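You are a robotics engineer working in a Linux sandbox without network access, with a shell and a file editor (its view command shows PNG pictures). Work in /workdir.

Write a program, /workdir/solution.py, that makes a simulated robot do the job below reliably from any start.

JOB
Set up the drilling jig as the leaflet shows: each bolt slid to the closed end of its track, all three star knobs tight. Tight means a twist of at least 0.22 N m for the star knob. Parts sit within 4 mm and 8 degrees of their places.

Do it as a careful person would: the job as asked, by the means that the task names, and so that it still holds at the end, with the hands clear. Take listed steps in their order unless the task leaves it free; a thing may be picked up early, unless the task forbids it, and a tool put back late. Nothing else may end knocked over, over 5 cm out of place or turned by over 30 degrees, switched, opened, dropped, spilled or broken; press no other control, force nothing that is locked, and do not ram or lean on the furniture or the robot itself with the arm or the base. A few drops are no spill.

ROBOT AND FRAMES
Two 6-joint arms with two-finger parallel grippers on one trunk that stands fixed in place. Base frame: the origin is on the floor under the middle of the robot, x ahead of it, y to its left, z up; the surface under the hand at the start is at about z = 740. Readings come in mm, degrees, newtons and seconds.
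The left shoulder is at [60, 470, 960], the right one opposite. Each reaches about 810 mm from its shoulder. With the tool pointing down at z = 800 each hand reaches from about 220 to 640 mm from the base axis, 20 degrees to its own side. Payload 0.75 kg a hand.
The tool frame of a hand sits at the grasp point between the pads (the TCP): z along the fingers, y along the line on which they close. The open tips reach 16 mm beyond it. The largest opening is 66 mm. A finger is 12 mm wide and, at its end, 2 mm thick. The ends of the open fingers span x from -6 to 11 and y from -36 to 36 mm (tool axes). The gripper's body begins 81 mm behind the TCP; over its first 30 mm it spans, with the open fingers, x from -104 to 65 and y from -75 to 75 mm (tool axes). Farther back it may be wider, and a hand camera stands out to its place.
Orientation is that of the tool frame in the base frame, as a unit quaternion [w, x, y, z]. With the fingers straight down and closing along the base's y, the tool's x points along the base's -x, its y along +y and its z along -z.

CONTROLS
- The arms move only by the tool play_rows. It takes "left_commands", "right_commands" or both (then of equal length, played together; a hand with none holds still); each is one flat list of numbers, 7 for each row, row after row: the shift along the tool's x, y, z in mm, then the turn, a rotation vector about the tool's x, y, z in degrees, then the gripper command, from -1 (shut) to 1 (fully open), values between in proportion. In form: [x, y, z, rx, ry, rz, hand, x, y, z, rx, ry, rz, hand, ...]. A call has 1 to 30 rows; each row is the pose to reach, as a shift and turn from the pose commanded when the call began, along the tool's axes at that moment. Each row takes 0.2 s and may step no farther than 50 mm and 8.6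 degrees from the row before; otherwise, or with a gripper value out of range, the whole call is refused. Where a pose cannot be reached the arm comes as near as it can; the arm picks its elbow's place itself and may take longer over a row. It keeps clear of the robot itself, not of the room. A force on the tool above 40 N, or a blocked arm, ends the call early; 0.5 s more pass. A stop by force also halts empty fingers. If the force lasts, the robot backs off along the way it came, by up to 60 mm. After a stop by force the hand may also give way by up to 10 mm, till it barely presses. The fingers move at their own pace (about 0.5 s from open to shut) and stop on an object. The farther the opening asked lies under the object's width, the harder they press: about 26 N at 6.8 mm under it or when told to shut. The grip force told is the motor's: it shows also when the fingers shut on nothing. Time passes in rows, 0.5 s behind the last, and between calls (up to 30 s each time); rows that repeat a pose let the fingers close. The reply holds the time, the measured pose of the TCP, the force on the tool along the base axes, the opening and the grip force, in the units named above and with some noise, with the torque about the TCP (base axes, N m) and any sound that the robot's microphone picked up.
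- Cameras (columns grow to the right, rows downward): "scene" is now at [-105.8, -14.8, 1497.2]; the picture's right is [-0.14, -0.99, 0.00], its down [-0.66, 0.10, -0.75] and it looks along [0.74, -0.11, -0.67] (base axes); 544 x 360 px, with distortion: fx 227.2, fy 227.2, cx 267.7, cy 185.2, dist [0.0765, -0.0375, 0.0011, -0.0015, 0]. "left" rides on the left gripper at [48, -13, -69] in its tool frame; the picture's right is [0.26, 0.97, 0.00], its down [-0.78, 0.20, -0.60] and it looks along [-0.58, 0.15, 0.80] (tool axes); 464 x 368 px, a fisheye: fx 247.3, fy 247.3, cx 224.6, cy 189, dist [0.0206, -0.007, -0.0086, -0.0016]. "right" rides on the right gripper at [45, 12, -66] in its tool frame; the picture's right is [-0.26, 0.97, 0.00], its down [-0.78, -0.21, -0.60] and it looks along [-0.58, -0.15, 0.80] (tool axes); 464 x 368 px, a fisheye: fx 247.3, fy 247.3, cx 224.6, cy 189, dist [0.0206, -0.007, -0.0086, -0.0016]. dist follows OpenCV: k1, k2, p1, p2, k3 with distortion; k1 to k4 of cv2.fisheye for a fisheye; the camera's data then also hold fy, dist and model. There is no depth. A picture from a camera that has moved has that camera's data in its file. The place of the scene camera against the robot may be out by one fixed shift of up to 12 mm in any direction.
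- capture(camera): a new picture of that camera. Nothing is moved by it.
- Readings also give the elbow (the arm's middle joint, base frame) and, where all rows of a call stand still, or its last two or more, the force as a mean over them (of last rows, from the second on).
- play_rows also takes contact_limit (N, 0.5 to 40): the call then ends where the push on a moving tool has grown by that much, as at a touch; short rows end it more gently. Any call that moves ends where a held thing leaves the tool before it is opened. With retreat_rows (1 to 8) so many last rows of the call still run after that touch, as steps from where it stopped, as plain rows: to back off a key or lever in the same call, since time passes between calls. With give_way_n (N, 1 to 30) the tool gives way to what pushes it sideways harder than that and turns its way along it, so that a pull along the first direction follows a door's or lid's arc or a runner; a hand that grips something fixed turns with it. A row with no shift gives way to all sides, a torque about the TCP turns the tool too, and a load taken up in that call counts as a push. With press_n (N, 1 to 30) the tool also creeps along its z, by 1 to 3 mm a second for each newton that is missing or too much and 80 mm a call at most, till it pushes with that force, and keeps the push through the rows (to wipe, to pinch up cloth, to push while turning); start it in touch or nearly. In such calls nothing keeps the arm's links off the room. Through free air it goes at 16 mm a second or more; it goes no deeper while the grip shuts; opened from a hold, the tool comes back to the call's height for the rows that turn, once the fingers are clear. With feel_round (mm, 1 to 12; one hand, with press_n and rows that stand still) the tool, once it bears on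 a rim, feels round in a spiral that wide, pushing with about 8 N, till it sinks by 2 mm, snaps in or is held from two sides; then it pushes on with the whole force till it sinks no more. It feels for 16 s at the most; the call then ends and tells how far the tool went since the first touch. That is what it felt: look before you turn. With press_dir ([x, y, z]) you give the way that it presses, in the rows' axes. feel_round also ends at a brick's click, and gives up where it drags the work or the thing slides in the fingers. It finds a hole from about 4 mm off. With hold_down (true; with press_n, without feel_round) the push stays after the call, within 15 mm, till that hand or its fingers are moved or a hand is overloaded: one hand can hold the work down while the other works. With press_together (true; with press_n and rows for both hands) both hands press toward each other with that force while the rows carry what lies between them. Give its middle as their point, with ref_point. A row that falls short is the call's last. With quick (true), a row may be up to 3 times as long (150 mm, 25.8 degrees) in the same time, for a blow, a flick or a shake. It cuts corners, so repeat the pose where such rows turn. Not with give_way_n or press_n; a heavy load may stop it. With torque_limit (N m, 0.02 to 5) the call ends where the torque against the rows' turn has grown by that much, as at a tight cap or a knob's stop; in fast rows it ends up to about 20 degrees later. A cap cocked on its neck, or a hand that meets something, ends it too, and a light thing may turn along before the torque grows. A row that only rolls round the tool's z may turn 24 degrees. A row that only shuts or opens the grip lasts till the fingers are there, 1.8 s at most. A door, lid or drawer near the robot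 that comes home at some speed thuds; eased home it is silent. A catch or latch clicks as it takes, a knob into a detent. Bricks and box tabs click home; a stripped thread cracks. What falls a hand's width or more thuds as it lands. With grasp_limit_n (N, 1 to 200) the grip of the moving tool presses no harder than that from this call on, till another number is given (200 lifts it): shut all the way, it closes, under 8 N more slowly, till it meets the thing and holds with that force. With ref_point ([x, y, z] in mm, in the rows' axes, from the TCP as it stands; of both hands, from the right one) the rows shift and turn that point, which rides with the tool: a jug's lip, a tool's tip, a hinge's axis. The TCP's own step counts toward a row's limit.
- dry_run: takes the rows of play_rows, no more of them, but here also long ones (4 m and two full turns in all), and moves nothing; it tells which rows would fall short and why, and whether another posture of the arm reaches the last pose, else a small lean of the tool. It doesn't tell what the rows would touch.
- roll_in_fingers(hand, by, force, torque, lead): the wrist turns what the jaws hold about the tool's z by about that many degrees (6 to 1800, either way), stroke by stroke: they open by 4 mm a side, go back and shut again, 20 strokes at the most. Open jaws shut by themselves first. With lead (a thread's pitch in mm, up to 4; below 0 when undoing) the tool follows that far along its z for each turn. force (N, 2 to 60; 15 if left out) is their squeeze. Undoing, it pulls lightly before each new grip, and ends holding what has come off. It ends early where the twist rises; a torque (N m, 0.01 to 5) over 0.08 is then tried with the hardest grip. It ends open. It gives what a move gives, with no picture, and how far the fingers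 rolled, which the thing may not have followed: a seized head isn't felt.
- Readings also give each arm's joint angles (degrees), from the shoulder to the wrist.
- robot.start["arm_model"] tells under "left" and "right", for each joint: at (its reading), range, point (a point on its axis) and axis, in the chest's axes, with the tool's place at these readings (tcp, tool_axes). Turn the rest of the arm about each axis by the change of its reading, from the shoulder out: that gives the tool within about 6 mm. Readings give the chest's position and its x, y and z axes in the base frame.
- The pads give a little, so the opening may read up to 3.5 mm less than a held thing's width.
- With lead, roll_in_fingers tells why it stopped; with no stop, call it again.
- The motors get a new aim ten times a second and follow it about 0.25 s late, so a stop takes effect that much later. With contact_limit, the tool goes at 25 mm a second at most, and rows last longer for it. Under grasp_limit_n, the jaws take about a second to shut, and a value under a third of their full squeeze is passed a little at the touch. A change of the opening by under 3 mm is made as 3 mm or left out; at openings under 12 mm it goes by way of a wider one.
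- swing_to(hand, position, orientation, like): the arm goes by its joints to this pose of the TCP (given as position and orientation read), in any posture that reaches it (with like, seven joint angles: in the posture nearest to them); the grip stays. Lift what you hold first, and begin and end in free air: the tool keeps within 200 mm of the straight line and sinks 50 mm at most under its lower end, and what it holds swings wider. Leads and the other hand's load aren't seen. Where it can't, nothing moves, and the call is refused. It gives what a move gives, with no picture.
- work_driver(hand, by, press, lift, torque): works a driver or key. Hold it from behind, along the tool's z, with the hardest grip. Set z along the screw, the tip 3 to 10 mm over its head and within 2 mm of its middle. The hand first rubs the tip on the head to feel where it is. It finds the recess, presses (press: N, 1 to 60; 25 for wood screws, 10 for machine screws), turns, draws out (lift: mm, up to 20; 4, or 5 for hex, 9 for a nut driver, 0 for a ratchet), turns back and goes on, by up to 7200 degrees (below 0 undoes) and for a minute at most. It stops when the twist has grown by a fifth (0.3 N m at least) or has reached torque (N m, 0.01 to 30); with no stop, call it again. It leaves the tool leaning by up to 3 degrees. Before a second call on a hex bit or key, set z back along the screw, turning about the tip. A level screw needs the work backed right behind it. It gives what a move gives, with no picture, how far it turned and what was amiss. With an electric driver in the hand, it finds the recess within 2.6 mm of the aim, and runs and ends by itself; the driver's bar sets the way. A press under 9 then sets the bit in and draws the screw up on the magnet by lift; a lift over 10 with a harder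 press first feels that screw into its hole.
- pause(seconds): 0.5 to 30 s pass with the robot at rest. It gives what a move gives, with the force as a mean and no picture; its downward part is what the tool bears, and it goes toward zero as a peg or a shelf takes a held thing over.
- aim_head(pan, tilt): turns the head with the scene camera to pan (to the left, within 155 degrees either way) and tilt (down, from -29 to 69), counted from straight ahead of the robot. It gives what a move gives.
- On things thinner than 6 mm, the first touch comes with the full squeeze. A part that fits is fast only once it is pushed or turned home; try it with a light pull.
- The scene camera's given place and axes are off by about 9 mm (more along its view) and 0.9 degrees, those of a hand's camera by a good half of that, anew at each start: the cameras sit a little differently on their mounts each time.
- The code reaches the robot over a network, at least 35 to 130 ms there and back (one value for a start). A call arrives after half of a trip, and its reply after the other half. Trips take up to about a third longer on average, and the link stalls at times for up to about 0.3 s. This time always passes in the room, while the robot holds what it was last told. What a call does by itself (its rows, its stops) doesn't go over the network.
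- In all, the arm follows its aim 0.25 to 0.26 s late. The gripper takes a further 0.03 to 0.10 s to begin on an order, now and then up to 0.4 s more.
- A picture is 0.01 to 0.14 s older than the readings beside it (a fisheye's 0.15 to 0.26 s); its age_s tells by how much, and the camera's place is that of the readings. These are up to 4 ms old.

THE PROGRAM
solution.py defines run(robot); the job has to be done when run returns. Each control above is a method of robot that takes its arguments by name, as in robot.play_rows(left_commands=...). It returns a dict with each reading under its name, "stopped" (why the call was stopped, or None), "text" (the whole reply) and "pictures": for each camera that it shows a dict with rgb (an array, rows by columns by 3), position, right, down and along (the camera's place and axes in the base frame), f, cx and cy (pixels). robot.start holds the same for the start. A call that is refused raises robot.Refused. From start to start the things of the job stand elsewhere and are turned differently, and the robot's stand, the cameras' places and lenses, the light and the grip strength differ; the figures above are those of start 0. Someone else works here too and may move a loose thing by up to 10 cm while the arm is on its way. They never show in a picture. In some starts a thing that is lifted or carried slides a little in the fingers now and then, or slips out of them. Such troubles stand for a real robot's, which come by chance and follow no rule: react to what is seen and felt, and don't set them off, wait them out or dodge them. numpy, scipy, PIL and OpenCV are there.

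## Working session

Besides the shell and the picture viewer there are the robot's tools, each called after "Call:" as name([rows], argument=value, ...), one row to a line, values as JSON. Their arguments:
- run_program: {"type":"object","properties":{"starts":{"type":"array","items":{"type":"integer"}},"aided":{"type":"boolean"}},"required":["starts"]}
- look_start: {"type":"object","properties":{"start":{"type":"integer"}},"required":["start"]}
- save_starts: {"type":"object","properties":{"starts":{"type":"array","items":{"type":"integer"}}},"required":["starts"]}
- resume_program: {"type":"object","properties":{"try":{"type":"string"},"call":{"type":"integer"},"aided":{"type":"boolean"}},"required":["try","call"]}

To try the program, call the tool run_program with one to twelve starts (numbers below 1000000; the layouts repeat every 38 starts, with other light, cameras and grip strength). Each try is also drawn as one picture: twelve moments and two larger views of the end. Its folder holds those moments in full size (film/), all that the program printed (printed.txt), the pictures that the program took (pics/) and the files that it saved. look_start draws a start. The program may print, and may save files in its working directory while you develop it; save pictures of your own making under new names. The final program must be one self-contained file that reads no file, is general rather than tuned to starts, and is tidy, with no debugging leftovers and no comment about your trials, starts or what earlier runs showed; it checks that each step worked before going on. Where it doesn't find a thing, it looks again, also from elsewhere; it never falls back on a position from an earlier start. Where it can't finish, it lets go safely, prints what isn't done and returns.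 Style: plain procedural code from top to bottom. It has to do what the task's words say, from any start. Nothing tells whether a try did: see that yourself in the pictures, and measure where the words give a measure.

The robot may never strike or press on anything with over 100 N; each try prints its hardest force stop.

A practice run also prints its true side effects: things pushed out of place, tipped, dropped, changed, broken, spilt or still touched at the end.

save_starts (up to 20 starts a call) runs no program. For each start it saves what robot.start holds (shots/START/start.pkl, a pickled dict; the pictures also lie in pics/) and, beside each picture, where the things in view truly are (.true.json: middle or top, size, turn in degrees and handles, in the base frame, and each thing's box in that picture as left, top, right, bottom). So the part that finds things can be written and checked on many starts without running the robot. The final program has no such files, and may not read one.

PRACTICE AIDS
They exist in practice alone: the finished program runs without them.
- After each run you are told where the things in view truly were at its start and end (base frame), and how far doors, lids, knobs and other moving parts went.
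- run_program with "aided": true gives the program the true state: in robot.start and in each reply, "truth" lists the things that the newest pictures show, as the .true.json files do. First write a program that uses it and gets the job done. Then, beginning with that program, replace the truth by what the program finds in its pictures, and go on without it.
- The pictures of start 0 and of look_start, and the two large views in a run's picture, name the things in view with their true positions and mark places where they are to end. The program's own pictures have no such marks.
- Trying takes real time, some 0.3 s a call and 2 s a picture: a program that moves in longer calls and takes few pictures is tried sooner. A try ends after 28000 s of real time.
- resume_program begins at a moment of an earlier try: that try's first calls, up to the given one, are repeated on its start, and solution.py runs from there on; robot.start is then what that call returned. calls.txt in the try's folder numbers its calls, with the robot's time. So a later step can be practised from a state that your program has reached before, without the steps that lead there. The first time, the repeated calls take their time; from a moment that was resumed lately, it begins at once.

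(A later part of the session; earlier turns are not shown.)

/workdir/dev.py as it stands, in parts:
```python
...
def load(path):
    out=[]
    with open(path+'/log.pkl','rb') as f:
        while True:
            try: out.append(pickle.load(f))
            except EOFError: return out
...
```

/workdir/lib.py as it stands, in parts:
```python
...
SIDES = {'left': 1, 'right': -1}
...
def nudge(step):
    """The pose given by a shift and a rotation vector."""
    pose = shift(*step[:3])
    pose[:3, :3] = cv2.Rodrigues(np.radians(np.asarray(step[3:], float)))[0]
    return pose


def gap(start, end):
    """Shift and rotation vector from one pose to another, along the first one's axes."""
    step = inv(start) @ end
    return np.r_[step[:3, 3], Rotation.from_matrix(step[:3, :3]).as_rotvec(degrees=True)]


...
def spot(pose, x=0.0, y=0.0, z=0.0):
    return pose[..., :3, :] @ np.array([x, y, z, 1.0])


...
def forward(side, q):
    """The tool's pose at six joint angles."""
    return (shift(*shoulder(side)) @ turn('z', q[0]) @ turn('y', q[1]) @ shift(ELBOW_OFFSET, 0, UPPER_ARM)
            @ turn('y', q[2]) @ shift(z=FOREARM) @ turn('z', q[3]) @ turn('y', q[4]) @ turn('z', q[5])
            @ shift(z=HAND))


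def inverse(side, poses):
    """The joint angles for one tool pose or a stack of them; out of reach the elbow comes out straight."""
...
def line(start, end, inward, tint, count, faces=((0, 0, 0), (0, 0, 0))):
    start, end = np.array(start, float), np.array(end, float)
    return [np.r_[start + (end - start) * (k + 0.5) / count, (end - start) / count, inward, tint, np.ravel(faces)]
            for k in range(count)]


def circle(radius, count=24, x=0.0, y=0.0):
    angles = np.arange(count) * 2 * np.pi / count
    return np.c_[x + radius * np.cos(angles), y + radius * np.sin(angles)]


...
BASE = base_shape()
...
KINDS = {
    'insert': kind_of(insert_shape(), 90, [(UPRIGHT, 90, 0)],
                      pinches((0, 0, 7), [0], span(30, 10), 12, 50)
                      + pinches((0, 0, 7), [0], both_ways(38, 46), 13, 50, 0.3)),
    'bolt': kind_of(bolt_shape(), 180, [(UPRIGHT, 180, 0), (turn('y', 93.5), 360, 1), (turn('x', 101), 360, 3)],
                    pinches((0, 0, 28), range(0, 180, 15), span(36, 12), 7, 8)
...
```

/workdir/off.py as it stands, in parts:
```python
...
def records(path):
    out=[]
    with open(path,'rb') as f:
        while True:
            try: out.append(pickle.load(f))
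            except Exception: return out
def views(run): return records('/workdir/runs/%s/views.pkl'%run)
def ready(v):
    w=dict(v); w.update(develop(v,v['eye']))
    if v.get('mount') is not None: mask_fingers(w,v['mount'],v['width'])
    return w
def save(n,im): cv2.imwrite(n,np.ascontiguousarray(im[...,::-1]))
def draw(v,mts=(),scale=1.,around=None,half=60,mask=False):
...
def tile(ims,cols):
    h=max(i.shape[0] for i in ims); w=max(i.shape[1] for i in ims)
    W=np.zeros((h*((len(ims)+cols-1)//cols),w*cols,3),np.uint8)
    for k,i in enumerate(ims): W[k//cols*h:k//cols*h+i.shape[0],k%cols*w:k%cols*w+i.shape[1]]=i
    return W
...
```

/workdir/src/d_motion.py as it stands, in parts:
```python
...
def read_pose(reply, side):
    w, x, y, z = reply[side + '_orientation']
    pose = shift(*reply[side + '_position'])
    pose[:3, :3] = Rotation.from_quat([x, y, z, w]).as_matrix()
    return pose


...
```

```bash
cd /workdir && cat > n.sh <<'E'
#!/bin/bash
# n.sh run from-pattern [lines]
awk -v p="$2" '$0~p{f=1} f' runs/$1/notes.txt | grep -v 'checkpoint' | cut -c1-150 | sed -E 's/ +/ /g; s/\[ /[/g; s/ \]/]/g; s/\.([] ])/\1/g' | head -n ${3:-90}
E
chmod +x n.sh; ./n.sh 019_start41 'checkpoint h0' 125
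```

```text
[91 196s] load insert w 48.8 moved [0.9 -0.2 1.1 -0.4 -1.2 -0.3] m 0.74
[91 196s] base [-1.5 -3.2 0.2 -0.6 -0 0.1] m 0.87
[98 201s] load insert w 48.8 moved [-0.2 0 -0.4 -0 1.2 0.1] m 0.81
[98 201s] base [-1.2 -1.4 -0.4 -1 0.3 0.1] m 0.86
[98 201s] hover [1.9 0.4 3.6 1.3 -0.2 0.2]
[108 210s] press [-0.1 -0.7 1.1 0.3]
[109 210s] press [3.6 -2.7 0.5 -0]
[110 211s] press [3.1 -2 0.6 -0.5]
[111 212s] feel 1.3 0.0 0 [1 -1 0.7 -0.2]
[112 213s] feel 0.65 1.13 0 [-1 0.4 -0.1 0.1]
[113 214s] feel -0.65 1.13 0 [-0.6 -0.2 -0.4 -0.2]
[114 214s] feel -1.3 0.0 0 [0.1 0.6 -0.6 0.2]
[115 215s] feel -0.65 -1.13 0 [-1.3 1.7 -4.2 0.2]
[116 216s] sink [-0.9 0.4 0.3 0.2]
[117 217s] sink [-0.7 0.3 -0.6 -0.1]
[120 220s] base [1 0.8 0.1 -0.6 -0 -0.2] m 0.85
[120 220s] true backing insert [19.8 -42.4 20] -179 0
[120 220s] take bolt left cost 0.57 grip 29 lean 23.2 to None
[122 227s] loose bolt True [519.7 322.3 771] moved [1.2 -2.8 -0.8 -0.6 0.7 5.2] m 0.59 tilt 0.18
[126 232s] took True w 6.2
[128 236s] load bolt w 6.2 moved [0.5 0.2 0.6 -0.2 -0.7 -1.6] m 0.65
[128 236s] base [0.8 3.5 -0.3 0.1 -0.2 -0.4] m 0.92
[134 241s] load bolt w 6.2 moved [0.1 0 0.2 -0.4 -0.3 -0.6] m 0.65
[134 241s] base [-0.8 -0.6 0.1 -0 -0.2 0.1] m 0.92
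[134 241s] mouth [0.7 -2.8 5.5 0.1 0 -1]
[149 253s] enter 0.5 [-1.3 -1.2 1 0.6 0.8 0.1]
[150 254s] enter 2.5 [0.6 2.6 -0.3 1.8 0.4 0.4]
[151 255s] enter 3 [-0.9 2.2 -0.4 1.6 0.7 0.3]
[152 255s] enter 3.5 [-0.6 2.8 -0.4 1.6 0.5 -0.3]
[153 256s] enter 4.5 [0.1 3.9 -0.3 1.9 0.2 -0.2]
[154 257s] enter 6 [-0.5 3.6 -0.6 2 0.6 -0.2]
[155 258s] enter 8 [-0.5 3.9 -0.7 2.7 1 0.3]
[156 260s] in [0.2 30.2 -0.6 0.2 -0.2 -0]
[157 260s] load bolt w 6.2 moved [-0.2 -0.2 0.5 -0.1 -0.5 -1] m 0.26
[157 260s] base [0.8 1.3 0.5 -0.1 -0.5 0.2] m 0.84
[157 260s] entered 29.83 [0.4 29.8 0.4 0.6 -0.6 -1.2]
[159 266s] load bolt w 6.2 moved [0 -0.1 -0 -0.3 0.2 1.1] m 0.35
[159 266s] base [2.5 2.9 -0.7 -0.1 -0.6 -1.1] m 0.83
[159 266s] slid 5.73 [0.8 -5.7 1.2 0 0.8 2.6]
[161 267s] load bolt w 6.2 moved [-0.8 0.2 3.7 -0.4 15.5 2.2] m 0.26
[161 267s] base [1.6 2.4 -0.6 -0.1 -0.6 -1.1] m 0.83
[161 267s] slid 10.97 [-2.7 -11 4.2 -13.7 8.2 3.5]
[163 269s] load bolt w 6.2 moved [-0.9 -0.2 -1 -0.7 3.5 0.4] m 0.51
[163 269s] base [1.7 3.6 -0.3 -0.1 -0.6 -1.6] m 0.8
[163 269s] slid 8.95 [-2.3 -9 1.4 -3.5 2.4 2.2]
[165 271s] load bolt w 6.2 moved [-0.2 -0 -0.5 -0.2 2.6 -0.7] m 0.48
[165 271s] base [2.4 3.3 -0.4 -0.2 -0.5 -1.5] m 0.78
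[165 271s] slid 8.79 [-2.2 -8.8 0.7 -2.7 1.5 1.3]
[167 272s] load bolt w 6.2 moved [-0.2 -0 -0.3 -0.2 1.9 -0.8] m 0.35
[167 272s] base [2.3 4 -0.5 -0.2 -0.6 -1.7] m 0.75
[167 272s] slid 8.74 [-2 -8.7 0.2 -2.2 1.1 1.3]
[170 276s] base [-2.1 -0.4 1.3 -0.1 -0.3 -0.1] m 0.84
[170 276s] true backing insert [20.1 -41.7 20] -180 0
[170 276s] true track bolt [-100.3 67.6 38] 179 0
[170 276s] take bolt left cost 0.0 grip 3 lean 1.38 to None
[173 284s] loose bolt True [469.4 321.5 770.6] moved [-2.3 -2.2 -0 -0 1.2 -0.6] m 0.61 tilt 0.17
[178 290s] took True w 6.2
[181 298s] load bolt w 6.2 moved [0.1 0.1 0.6 -0 -1.4 0] m 0.7
[181 298s] base [2.5 -2.4 1.3 -0.2 -0 -0.1] m 0.88
[187 302s] load bolt w 6.2 moved [-0.2 0.1 0.3 -0.1 0.2 -0.3] m 0.63
[187 302s] base [-0.3 0.6 0.4 -0.1 0.1 0] m 0.85
[187 302s] mouth [-0.7 2.8 7.8 0.5 0.2 -0.5]
[197 311s] enter 0.5 [-0.7 0.6 1 -0.1 0.2 -0]
[198 312s] enter 2.5 [0.9 -2.6 1.1 -1 -0.1 0.2]
[199 312s] enter 3 [0.7 -2.8 1.1 -1 -0.1 0.1]
[200 313s] enter 3.5 [0.5 -2.9 1.1 -1.2 0.2 0]
[201 314s] enter 4.5 [0.5 -2.7 1 -1.2 0.2 -0.2]
[202 315s] enter 6 [0.4 -2.9 1 -1.2 0.2 -0.2]
[203 315s] enter 8 [-0.8 -6.3 1.1 -2.1 0.5 -0.1]
[204 317s] in [1.1 -27.3 1.2 0.4 0.2 -0.1]
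[205 317s] load bolt w 6.2 moved [-0.5 -0.3 0.3 -0.4 -1.1 1.1] m 0.51
[205 317s] base [0.5 -0.4 0.2 -0.1 -0.6 0] m 0.89
[205 317s] entered 27.78 [-0.7 -27.8 0.4 -0.1 0.7 1]
[207 323s] load bolt w 6.2 moved [-0.1 -0.1 0.3 -0.2 0.7 0.9] m 0.52
[207 323s] base [1.5 3.5 -0 -0.4 -0.8 1.3] m 0.86
[207 323s] slid 5.62 [-0.9 5.6 0.9 0.3 -0.8 -0.6]
[209 325s] load bolt w 6.2 moved [-0 -0.1 0.1 0 0.5 0.9] m 0.52
[209 325s] base [1 3 -0.1 -0.4 -0.8 0.9] m 0.88
[209 325s] slid 5.69 [-0.9 5.7 1 1 -0.3 -0.1]
[211 326s] load bolt w 6.2 moved [-0.2 -0 0.2 0.1 -0.1 0.6] m 0.51
[211 326s] base [1.4 3.3 -0 -0.5 -0.8 1] m 0.86
[211 326s] slid 5.79 [-1.1 5.8 1.3 1.1 0.5 -0.7]
[213 328s] load bolt w 6.2 moved [-0.1 -0.1 0.2 -0.1 0 1.4] m 0.5
[213 328s] base [0.6 3.2 -0.2 -0.4 -0.8 0.8] m 0.87
[213 328s] slid 5.7 [-1.2 5.7 1.5 0.9 0.1 0.3]
[215 330s] load bolt w 6.2 moved [-0.1 -0 0.2 -0.1 -0.1 0.8] m 0.44
[215 330s] base [0.5 2 -0.1 -0.4 -0.7 0.7] m 0.87
[215 330s] slid 5.7 [-1.3 5.7 1.7 1.1 0.4 0]
[218 333s] base [0.5 0.4 0.2 -0.4 -0.8 -0.1] m 0.85
[218 333s] true backing insert [20.3 -41.8 20] -180 0
[218 333s] true track bolt [100.5 67.8 38] -4 0
[218 333s] true track bolt [-99.9 67.3 38] 179 0
[218 333s] take fence right cost 0.61 grip 1 lean 19.01 to None
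[222 350s] loose fence True [457.3 -164 766.2] moved [-6.3 -3.6 -0.5 0.9 -0.7 -0.2] m 0.57 tilt 0.75
[226 356s] took True w 29.7
[228 361s] load fence w 29.7 moved [0.5 0.1 0 0.3 -0.2 0.1] m 0.67
[228 361s] base [-2.1 1.4 0.8 -0.6 0.3 -0.1] m 0.86
[233 365s] load fence w 29.7 moved [-0 -0.1 0.6 -0.3 -0.2 0.2] m 0.68
[233 365s] base [0.2 0.1 0.6 -0.4 0.2 0.1] m 0.88
[233 365s] hover [-0.6 -0 5.1 -0.4 0.6 0]
[241 371s] press [0.3 1.1 0.9 0.1]
[242 372s] press [-0 0.6 0.7 0.1]
[243 373s] press [0.2 0.9 0.8 -0.1]
[244 374s] feel 1.3 0.0 0 [0.1 1.5 0.2 -0.3]
[245 375s] feel 0.65 1.13 0 [0.7 0.2 0.1 -0.1]
[246 376s] feel -0.65 1.13 0 [1.5 -0.3 0.1 0.1]
[247 376s] feel -1.3 0.0 0 [1 0.2 0.5 -0.3]
[248 377s] feel -0.65 -1.13 0 [0.5 0.7 0.3 -0.1]
[249 378s] feel 0.65 -1.13 0 [-1.1 0.5 0 -0.1]
[250 379s] feel 2.6 0.0 0 [-2 0.5 -0.1 0.1]
[251 380s] feel 2.19 1.41 0 [-1.3 -0.8 -0.2 0.1]
[252 380s] feel 1.08 2.37 0 [-0.2 -1.4 -0.1 0.1]
[253 381s] feel -0.37 2.57 0 [1.1 -1.4 0.1 0.3]
[254 382s] feel -1.7 1.96 0 [1.7 0.9 0.2 -0.1]
[255 383s] feel -2.49 0.73 0 [2.5 1.6 -0 -0.2]
[256 384s] feel -2.49 -0.73 0 [0.2 0.3 0.2 -0.2]
[257 384s] feel -1.7 -1.96 0 [-0.5 1.3 0.1 -0.3]
[258 385s] feel -0.37 -2.57 0 [-1.5 0.6 -0.1 0]
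[259 386s] feel 1.08 -2.37 0 [-2.5 1.3 -0.6 0.3]
[260 387s] feel 2.19 -1.41 0 [-3.3 0.2 -1 0.2]
[267 392s] load fence w 29.7 moved [-0.1 0.2 0.4 0.7 1.1 -0.7] m 0.63
[267 392s] base [0.8 0.2 0.8 -0.5 0.2 -0.1] m 0.89
[267 392s] hover [0.6 -0.6 2.5 1.3 -1 -0.4]
[272 396s] press [1 0.4 1.6 -0.5]
[273 397s] press [0.2 1.1 1.7 0.2]
```

```bash
cd /workdir && ./n.sh 019_start58 'checkpoint h1' 62; echo; ./n.sh 019_start69 'checkpoint h2' 62
```

```text
[125 213s] load bolt w 6.2 moved [-1 -0.1 -0.5 -0.4 1.5 -0.2] m 0.27
[125 213s] base [-1 0.1 -1.3 0.4 -0.6 0.2] m 0.79
[131 217s] load bolt w 6.2 moved [0 0 -0 -0.2 0.7 0.1] m 0.21
[131 217s] base [-0.5 0.3 -2.2 0.3 -0.6 0] m 0.83
[131 217s] mouth [0.3 -2.4 3.8 0.4 -0.2 0]
[134 219s] enter 0.5 [-0.3 0.5 1.2 1.1 0.1 0.1]
[135 220s] enter 2.5 [-0 3.9 0.3 1.8 0 -0.1]
[136 221s] enter 3 [0.1 3.6 -0.2 1.8 0 -0.1]
[137 222s] enter 3.5 [0.5 3.1 0.2 1.7 0.1 -0.1]
[138 222s] enter 4.5 [1.1 2.2 -0.2 1.4 -0.1 0.1]
[139 223s] enter 6 [1 2.5 -0.1 1.5 -0 0.1]
[140 224s] enter 8 [0.8 2.7 -0.1 1.5 0 0.2]
[141 226s] in [-5.8 26.7 0.7 -0.8 0 0.2]
[142 226s] load bolt w 6.2 moved [-0.1 0 0 -0.3 -0.1 -0.4] m 0.19
[142 226s] base [-2.2 8.9 -1.8 0.2 -0.5 -3.1] m 0.64
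[142 226s] entered 13.01 [1.7 13 -0.3 -0.8 -0.3 2.9]
[149 232s] load bolt w 6.2 moved [-0.1 0.1 -0.1 -0.4 0.3 -0.1] m 0.24
[149 232s] base [-0.2 0.6 -2.2 0.3 -0.5 -0] m 0.72
[149 232s] mouth [0.6 -2.5 5.9 -0.1 -0.4 0.3]
[152 234s] enter 0.5 [-0.1 1.5 1.2 0.9 -0.3 -0.1]
[153 235s] enter 2.5 [-0 2.1 0.9 1.2 -0.2 0.3]
[154 236s] enter 3 [-0.1 2.6 0.4 1 -0.3 -0.2]
[155 237s] enter 3.5 [0.5 3.9 -0.1 1.4 -0.4 -0.2]
[156 237s] enter 4.5 [0.3 3.4 -0.1 1.3 -0.3 0.2]
[157 238s] enter 6 [0.4 3.7 -0.2 1.4 -0.2 0.2]
[158 239s] enter 8 [0.5 4.3 -0.2 1.6 -0.3 0]
[159 241s] in [-5.1 27.5 0.3 -0.5 -0.1 0.1]
[160 241s] load bolt w 6.2 moved [-2.8 0.2 4.3 -0.3 1.7 1.3] m 0.27
[160 241s] Traceback (most recent call last):
 File "solution.py", line 1725, in run
 step['fit'](cell,arm,step)
 ~~~~~~~~~~~^^^^^^^^^^^^^^^
 File "solution.py", line 1564, in slide_bolt
 jig = enter_track(cell, arm, mouth, jig)
 File "solution.py", line 1553, in enter_track
 return sight(cell, arm)
 File "solution.py", line 1483, in sight
 return see_jig(cell, view)
 File "solution.py", line 1460, in see_jig
 base = see_base(cell, view)
 File "solution.py", line 1681, in outer
 r = inner(*a, **k)
 File "solution.py", line 1276, in see_base
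 raise Trouble('the base is not where it was')
<run_path>.Trouble: the base is not where it was


[162 262s] load bolt w 6.1 moved [-1.7 -0.1 -0 -0.2 -1 -0.2] m 0.6
[162 262s] base [0.8 -0.7 -0.7 0 0.1 -0] m 0.87
[170 267s] load bolt w 6.1 moved [-0.2 -0.1 0.8 -0.2 -0.2 -0.1] m 0.19
[170 267s] base [-0 0.2 -1.1 -0 0.1 -0.1] m 0.89
[170 267s] mouth [0.7 4 5.6 0.1 0 -0.1]
[176 272s] enter 0.5 [0.5 -1 3.5 -1.7 -0.1 -0.1]
[177 273s] enter 2.5 [-0.3 -1.8 4 -1.9 0.1 -0.1]
[178 274s] enter 3 [1 -1.8 1.6 -1.9 -0.3 -0]
[179 275s] enter 3.5 [-0.4 -4.3 2.3 -2.5 0.1 0.1]
[180 276s] enter 4.5 [-1.1 -4.7 2.4 -2.7 0.2 0.1]
[181 276s] enter 6 [-2.1 -6.4 2.9 -3.6 0.3 -0]
[182 277s] enter 8 [-1.6 -5.7 2.7 -3.8 -0.3 -0.3]
[183 279s] in [-2.6 -27.6 0.3 -0.2 0.1 -0.1]
[184 279s] load bolt w 6.1 moved [-0.1 -0.1 0.5 -0.2 -0.3 1.3] m 0.22
[184 279s] base [0.9 1.2 -1.1 0.2 -0.1 0.8] m 0.82
[184 279s] entered 24.57 [-0.4 -24.6 0.8 0.9 0.4 -0.1]
[186 285s] load bolt w 6.1 moved [-0.1 0 0 0.1 0.2 -1.4] m 0.15
[186 285s] base [-16.3 86.6 -0.4 -0.1 0.5 28] m 0.09
[186 285s] slid 147.48 [-3 147.5 0.6 -1 0.5 -30.1]
[188 288s] load bolt w 6.1 moved [-1.1 0 1.1 -0 -2.5 -0.1] m 0.44
[188 288s] base [0.6 0.3 -1.2 0.1 -0.1 0.1] m 0.8
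[188 288s] slid 146.91 [-0.4 146.9 0.6 2.2 -2 -1.2]
[190 289s] load bolt w 6.1 moved [-0.1 0.4 0.3 0.3 -0.7 -2.1] m 0.26
[190 289s] base [8.9 -15.7 -1.3 0.1 -0.2 -2.4] m 0.19
[190 289s] slid 154.41 [0.1 154.4 0.8 -0.1 -3 2.7]
[192 291s] load bolt w 6.1 moved [-0 0.1 -0.1 0.1 1 -0.4] m 0.26
[192 291s] base [9.7 -15.9 -1.1 0.1 -0.1 -2.1] m 0.37
[192 291s] slid 158.52 [0.1 158.5 0.6 -1.3 -2 4.4]
[194 292s] load bolt w 6.1 moved [-0 -0 -0 -0.1 0.7 -0.4] m 0.27
[194 292s] base [3.6 -7.8 -1.2 0.1 -0.1 -1.4] m 0.78
[194 292s] slid 158.98 [0.3 159 0.6 -1.9 -1.9 5.9]
[197 294s] base [5.4 -8.9 -1.2 -0 -0.1 -1.2] m 0.78
[197 294s] true backing insert [19.4 -41.9 20] 0 0
[197 294s] true track bolt [-99.7 67.1 38] -180 0
[197 294s] true track bolt [101 -91.1 39] -179 4
[197 294s] TROUBLE no fence can be brought to its place
[197 294s] Traceback (most recent call last):
 File "solution.py", line 1722, in run
 try: arm=fetch(cell,step); break
 ~~~~~^^^^^^^^^^^
 File "solution.py", line 1388, in fetch
 raise Trouble(f"no {step['kind']} can be brought to its place")
<run_path>.Trouble: no fence can be brought to its place

During handling of the above exception, another exception occurred:

Traceback (most recent call last):
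 File "solution.py", line 1723, in run
 except Trouble as e: say('TROUBLE',e); take_stock(cell,cell['last seen'])
 ~~~~^^^^^^^^^^^^^
KeyError: 'last seen'
```

```bash
cd /workdir && cat > v.py <<'E'
from off import *
# v.py run n,n,n [scale half] : crops round the tool tip with fits
run=sys.argv[1]; ns=[int(x) for x in sys.argv[2].split(',')]
scale=float(sys.argv[3]) if len(sys.argv)>3 else 1; half=int(sys.argv[4]) if len(sys.argv)>4 else 0
nofit=len(sys.argv)>5 and sys.argv[5]=='n'; cols=int(sys.argv[6]) if len(sys.argv)>6 else 3
V={v['n']:v for v in views(run)}; F=records(f'runs/{run}/fits.pkl'); ims=[]
for n in ns:
    v=ready(V[n]); m=[] if nofit else [(BASE if k=='base' else KINDS[k],T) for a,k,T in F if a==n]
    ims.append(draw(v,m,scale,spot(v['tool'],0,0,30) if half else None,half))
save('tmp/a.png',tile(ims,min(cols,len(ims))))
E
python v.py 019_start58 131,142,149,160 3 60 n 4; cp tmp/a.png tmp/b.png;  python v.py 019_start69 170,184,186,188 3 60 n 4; python -c "
import cv2,numpy as np
cv2.imwrite('tmp/a.png',np.vstack([cv2.imread('tmp/b.png'),cv2.imread('tmp/a.png')]))"
```

```text
(no output)
```

View /workdir/tmp/a.png

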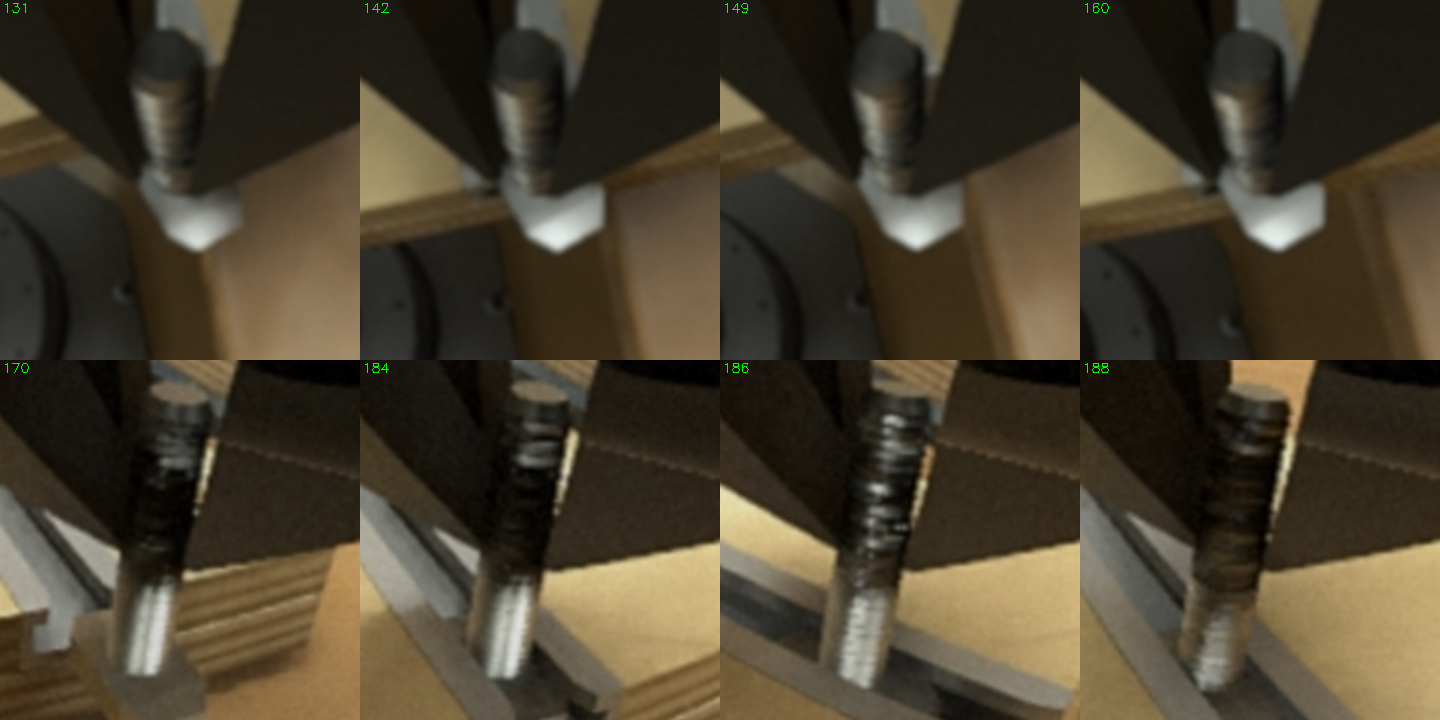

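```bash
cd /workdir && cat > t19.py <<'E'
from off import *
run,a,b=sys.argv[1],int(sys.argv[2]),int(sys.argv[3])
L=records(f'runs/{run}/log.pkl')
np.set_printoptions(precision=2)
cmd={}; last=None; lc={}
for n,name,k,r in L:
    if name=='play_rows':
        side='left' if 'left_commands' in k else 'right'
        rows=np.reshape(k[side+'_commands'],(-1,7))
        P=read_pose(r,side); q=inverse(side,P)
        if n>=a-1 and side not in cmd: cmd[side]=P
        elif side in cmd:
            C=cmd[side]@nudge(rows[-1,:6])
            if a<=n<=b: print(n,side[0],len(rows),'dqc',inverse(side,C)-inverse(side,cmd[side]),'dP cmd',C[:3,3]-cmd[side][:3,3],'got',P[:3,3]-last[side][:3,3],'dq',q-inverse(side,last[side]))
            cmd[side]=C
    if 'left_position' in r: last={s:read_pose(r,s) for s in SIDES}
E
python t19.py 019_start41 129 155 | sed -E 's/ +/ /g; s/\[ /[/g; s/ \]/]/g'
```

```text
130 l 1 dqc [-0.2 -0.27 1.07 0. -0.35 -0.46] dP cmd [-3.68 0.87 -3.27] got [-2.7 1.6 -3.2] dq [-0.14 -0.46 1.51 0.32 -0.82 -1.13]
131 l 1 dqc [0.03 2.07 0.2 -0.27 -0.49 0.9] dP cmd [-3.76 3.99 -24.32] got [-1.7 -0.3 -3.5] dq [-0.06 0.27 0.06 -0.3 -0.07 0.37]
132 l 1 dqc [0.01 0.34 0.12 0.49 -0.68 0.04] dP cmd [1.18 0.05 -3.45] got [-0.6 1. -7.8] dq [0.02 0.71 0.02 0.01 -0.3 0.51]
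133 l 1 dqc [0. 0. -0. 0.31 -0.59 -0.78] dP cmd [1.55 -1.31 0.9] got [1.8 -1.5 0.] dq [0. -0.03 0.33 0.45 -1.14 -0.32]
135 l 1 dqc [0. 0.15 0.04 -0.35 -0.17 -1.03] dP cmd [-0.89 -0.42 -1.97] got [-0.1 -0.3 -1.] dq [-0.04 0.13 -0.05 0.09 -0.09 -1.22]
136 l 1 dqc [0. 0.07 0.02 -0.07 -0.01 -0.04] dP cmd [-0.32 0.16 -0.99] got [0.2 -0.7 0.1] dq [0.02 0. 0.03 -0.11 -0.26 0.04]
137 l 1 dqc [0. 0.08 0.02 -0. 0.31 -0.06] dP cmd [-0.66 1.19 -1.43] got [-0.5 0.5 -1.2] dq [-0. -0.02 0.25 -0.01 -0.14 -0.67]
138 l 1 dqc [0. 0.01 0. 0.16 0.1 0.87] dP cmd [0.18 0.54 -0.14] got [-1.2 1.3 -1.9] dq [-0.04 0.19 -0.17 -0.04 0.63 0.76]
139 l 1 dqc [0. -0. 0. 0.2 -0.55 -0.58] dP cmd [1.24 -1.33 0.78] got [1.5 0.1 -0.3] dq [0.04 0.1 -0.05 0.38 -0.26 -0.04]
140 l 1 dqc [0. -0. 0. -0.42 -0.22 -0.16] dP cmd [-0.6 -1.22 0.02] got [-1.8 -1.4 -0.5] dq [-0.05 -0.08 0.22 -0.59 -0.31 -0.17]
141 l 1 dqc [0. 0. -0. 0.63 -0.15 -0.14] dP cmd [1.58 0.41 0.56] got [2. 0.1 0.8] dq [0.03 0.08 -0.2 0.56 -0.09 -0.11]
142 l 1 dqc [-0. -0. 0. -0.28 0.25 0.37] dP cmd [-0.98 0.35 -0.48] got [-1.2 -0.2 -0.7] dq [-0. 0.03 -0.03 -0.44 0.15 0.35]
143 l 1 dqc [-0. 0. -0. 0.4 -0. -0.6] dP cmd [0.88 0.52 0.25] got [1.2 0.6 0.3] dq [-0.01 -0.02 0.08 0.61 -0.12 -0.57]
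144 l 1 dqc [0. -0. 0. -0.37 0.04 0.53] dP cmd [-0.88 -0.37 -0.28] got [-0.1 0.2 -0.2] dq [0. -0.04 0.13 0.02 -0.08 -0.02]
145 l 1 dqc [0. 0. -0. -0.27 -0.11 0.22] dP cmd [-0.42 -0.69 -0.02] got [0. -0.9 -0.3] dq [0.04 0.05 -0.03 -0.34 -0.27 0.18]
146 l 1 dqc [0. -0. 0. -0.08 0.33 0.13] dP cmd [-0.65 0.85 -0.45] got [-1.8 0.4 -1.] dq [-0.05 0.02 0. -0.35 0.4 0.37]
147 l 1 dqc [0. 0. -0. 0.55 -0.29 -0.65] dP cmd [1.63 -0.09 0.68] got [1.2 1.3 0.1] dq [0.03 0.05 -0.11 0.48 0.24 -0.03]
148 l 1 dqc [-0. -0. 0. -0.29 -0.33 -0.22] dP cmd [-0.16 -1.35 0.23] got [0.3 -2. 1.5] dq [-0.02 0. -0.21 -0.23 -0.25 -0.03]
149 l 1 dqc [0. -0. 0. -0.55 0.74 0.42] dP cmd [-2.3 1.42 -1.24] got [-1. -0.2 0.] dq [-0.01 -0.08 0.11 -0.32 0.03 -0.22]
150 l 1 dqc [0. 0. -0. -0.56 0.79 0.45] dP cmd [-2.41 1.53 -1.26] got [-2.7 2.1 -1.4] dq [0.01 0.09 -0.27 -0.69 1.3 0.2]
151 l 1 dqc [0. 0.13 0.03 -0.22 -0.32 0.44] dP cmd [-0.33 -0.77 -1.44] got [0.1 -1.3 -0.1] dq [-0.02 0.01 0.08 -0.09 -0.48 -0.03]
152 l 1 dqc [0. 0.14 0.03 -0.17 0.32 0.44] dP cmd [-1.18 1.18 -2.15] got [-0.6 0.2 -0.1] dq [-0.01 -0.07 0.13 -0.12 0.03 0.68]
153 l 1 dqc [0. 0.14 0.03 -0.27 0.24 -0.48] dP cmd [-1.3 0.83 -2.11] got [-0.7 0.7 0.1] dq [-0.01 0.05 -0.24 -0.12 0.61 0.1]
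154 l 1 dqc [0. 0.09 0.02 -0.52 0.23 -0.05] dP cmd [-1.74 0.26 -1.65] got [0.2 -0.4 -0.3] dq [0.08 -0.03 0.14 -0.31 -0.35 0.07]
155 l 1 dqc [0. 0.04 0.01 -0.63 0.57 0.4] dP cmd [-2.44 0.93 -1.51] got [0.2 0.4 -0.3] dq [0.24 0.14 -0.35 -0.94 0.37 0.09]
```

```bash
cd /workdir && cat > t21.py <<'E'
from off import *
import matplotlib
E
python - <<'E'
from off import *
np.set_printoptions(precision=2)
im=np.full((720,1400,3),255,np.uint8)
for row,run in enumerate(['018_start0','018_start1']):
    out=pickle.load(open(f'runs/{run}/out.pkl','rb'))
    Q=[];QC=[];E=[]
    for tag,C,P,J,t,st in out:
        qr=np.array(J)[[0,1,3,4,5,6]]*[-1,1,1,-1,1,-1]; q0=inverse('left',P); qr=np.abs(qr)*np.sign(q0)
        s=least_squares(lambda q: np.r_[gap(P,forward('left',q))/[.03,.03,.03,.04,.04,.04],(q-qr)/.03],q0)
        Q.append(s.x); QC.append(inverse('left',C)); E.append(norm(s.fun))
    Q,QC=np.array(Q),np.array(QC); print(np.median(E))
    for j,c in zip(range(6),[(255,0,0),(0,160,0),(0,0,255),(200,200,0),(0,0,0),(255,0,255)]):
        y=(Q-QC)[:,j]; y=y-np.median(y)
        pts=np.c_[20+np.arange(len(y))*10,row*360+40+j*55-y*80].astype(np.int32)
        cv2.polylines(im,[pts],False,c,1)
        for p in pts: cv2.circle(im,tuple(map(int,p)),2,c,-1)
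    tags=[o[0] for o in out]
    for i,t in enumerate(tags):
        if i==0 or t!=tags[i-1]: cv2.putText(im,t,(20+i*10,row*360+12),0,.4,(0,0,0)); cv2.line(im,(15+i*10,0),(15+i*10,720),(200,200,200))
save('tmp/a.png',im)
E
```

```text
4.454952670855706
4.29857712847294
```

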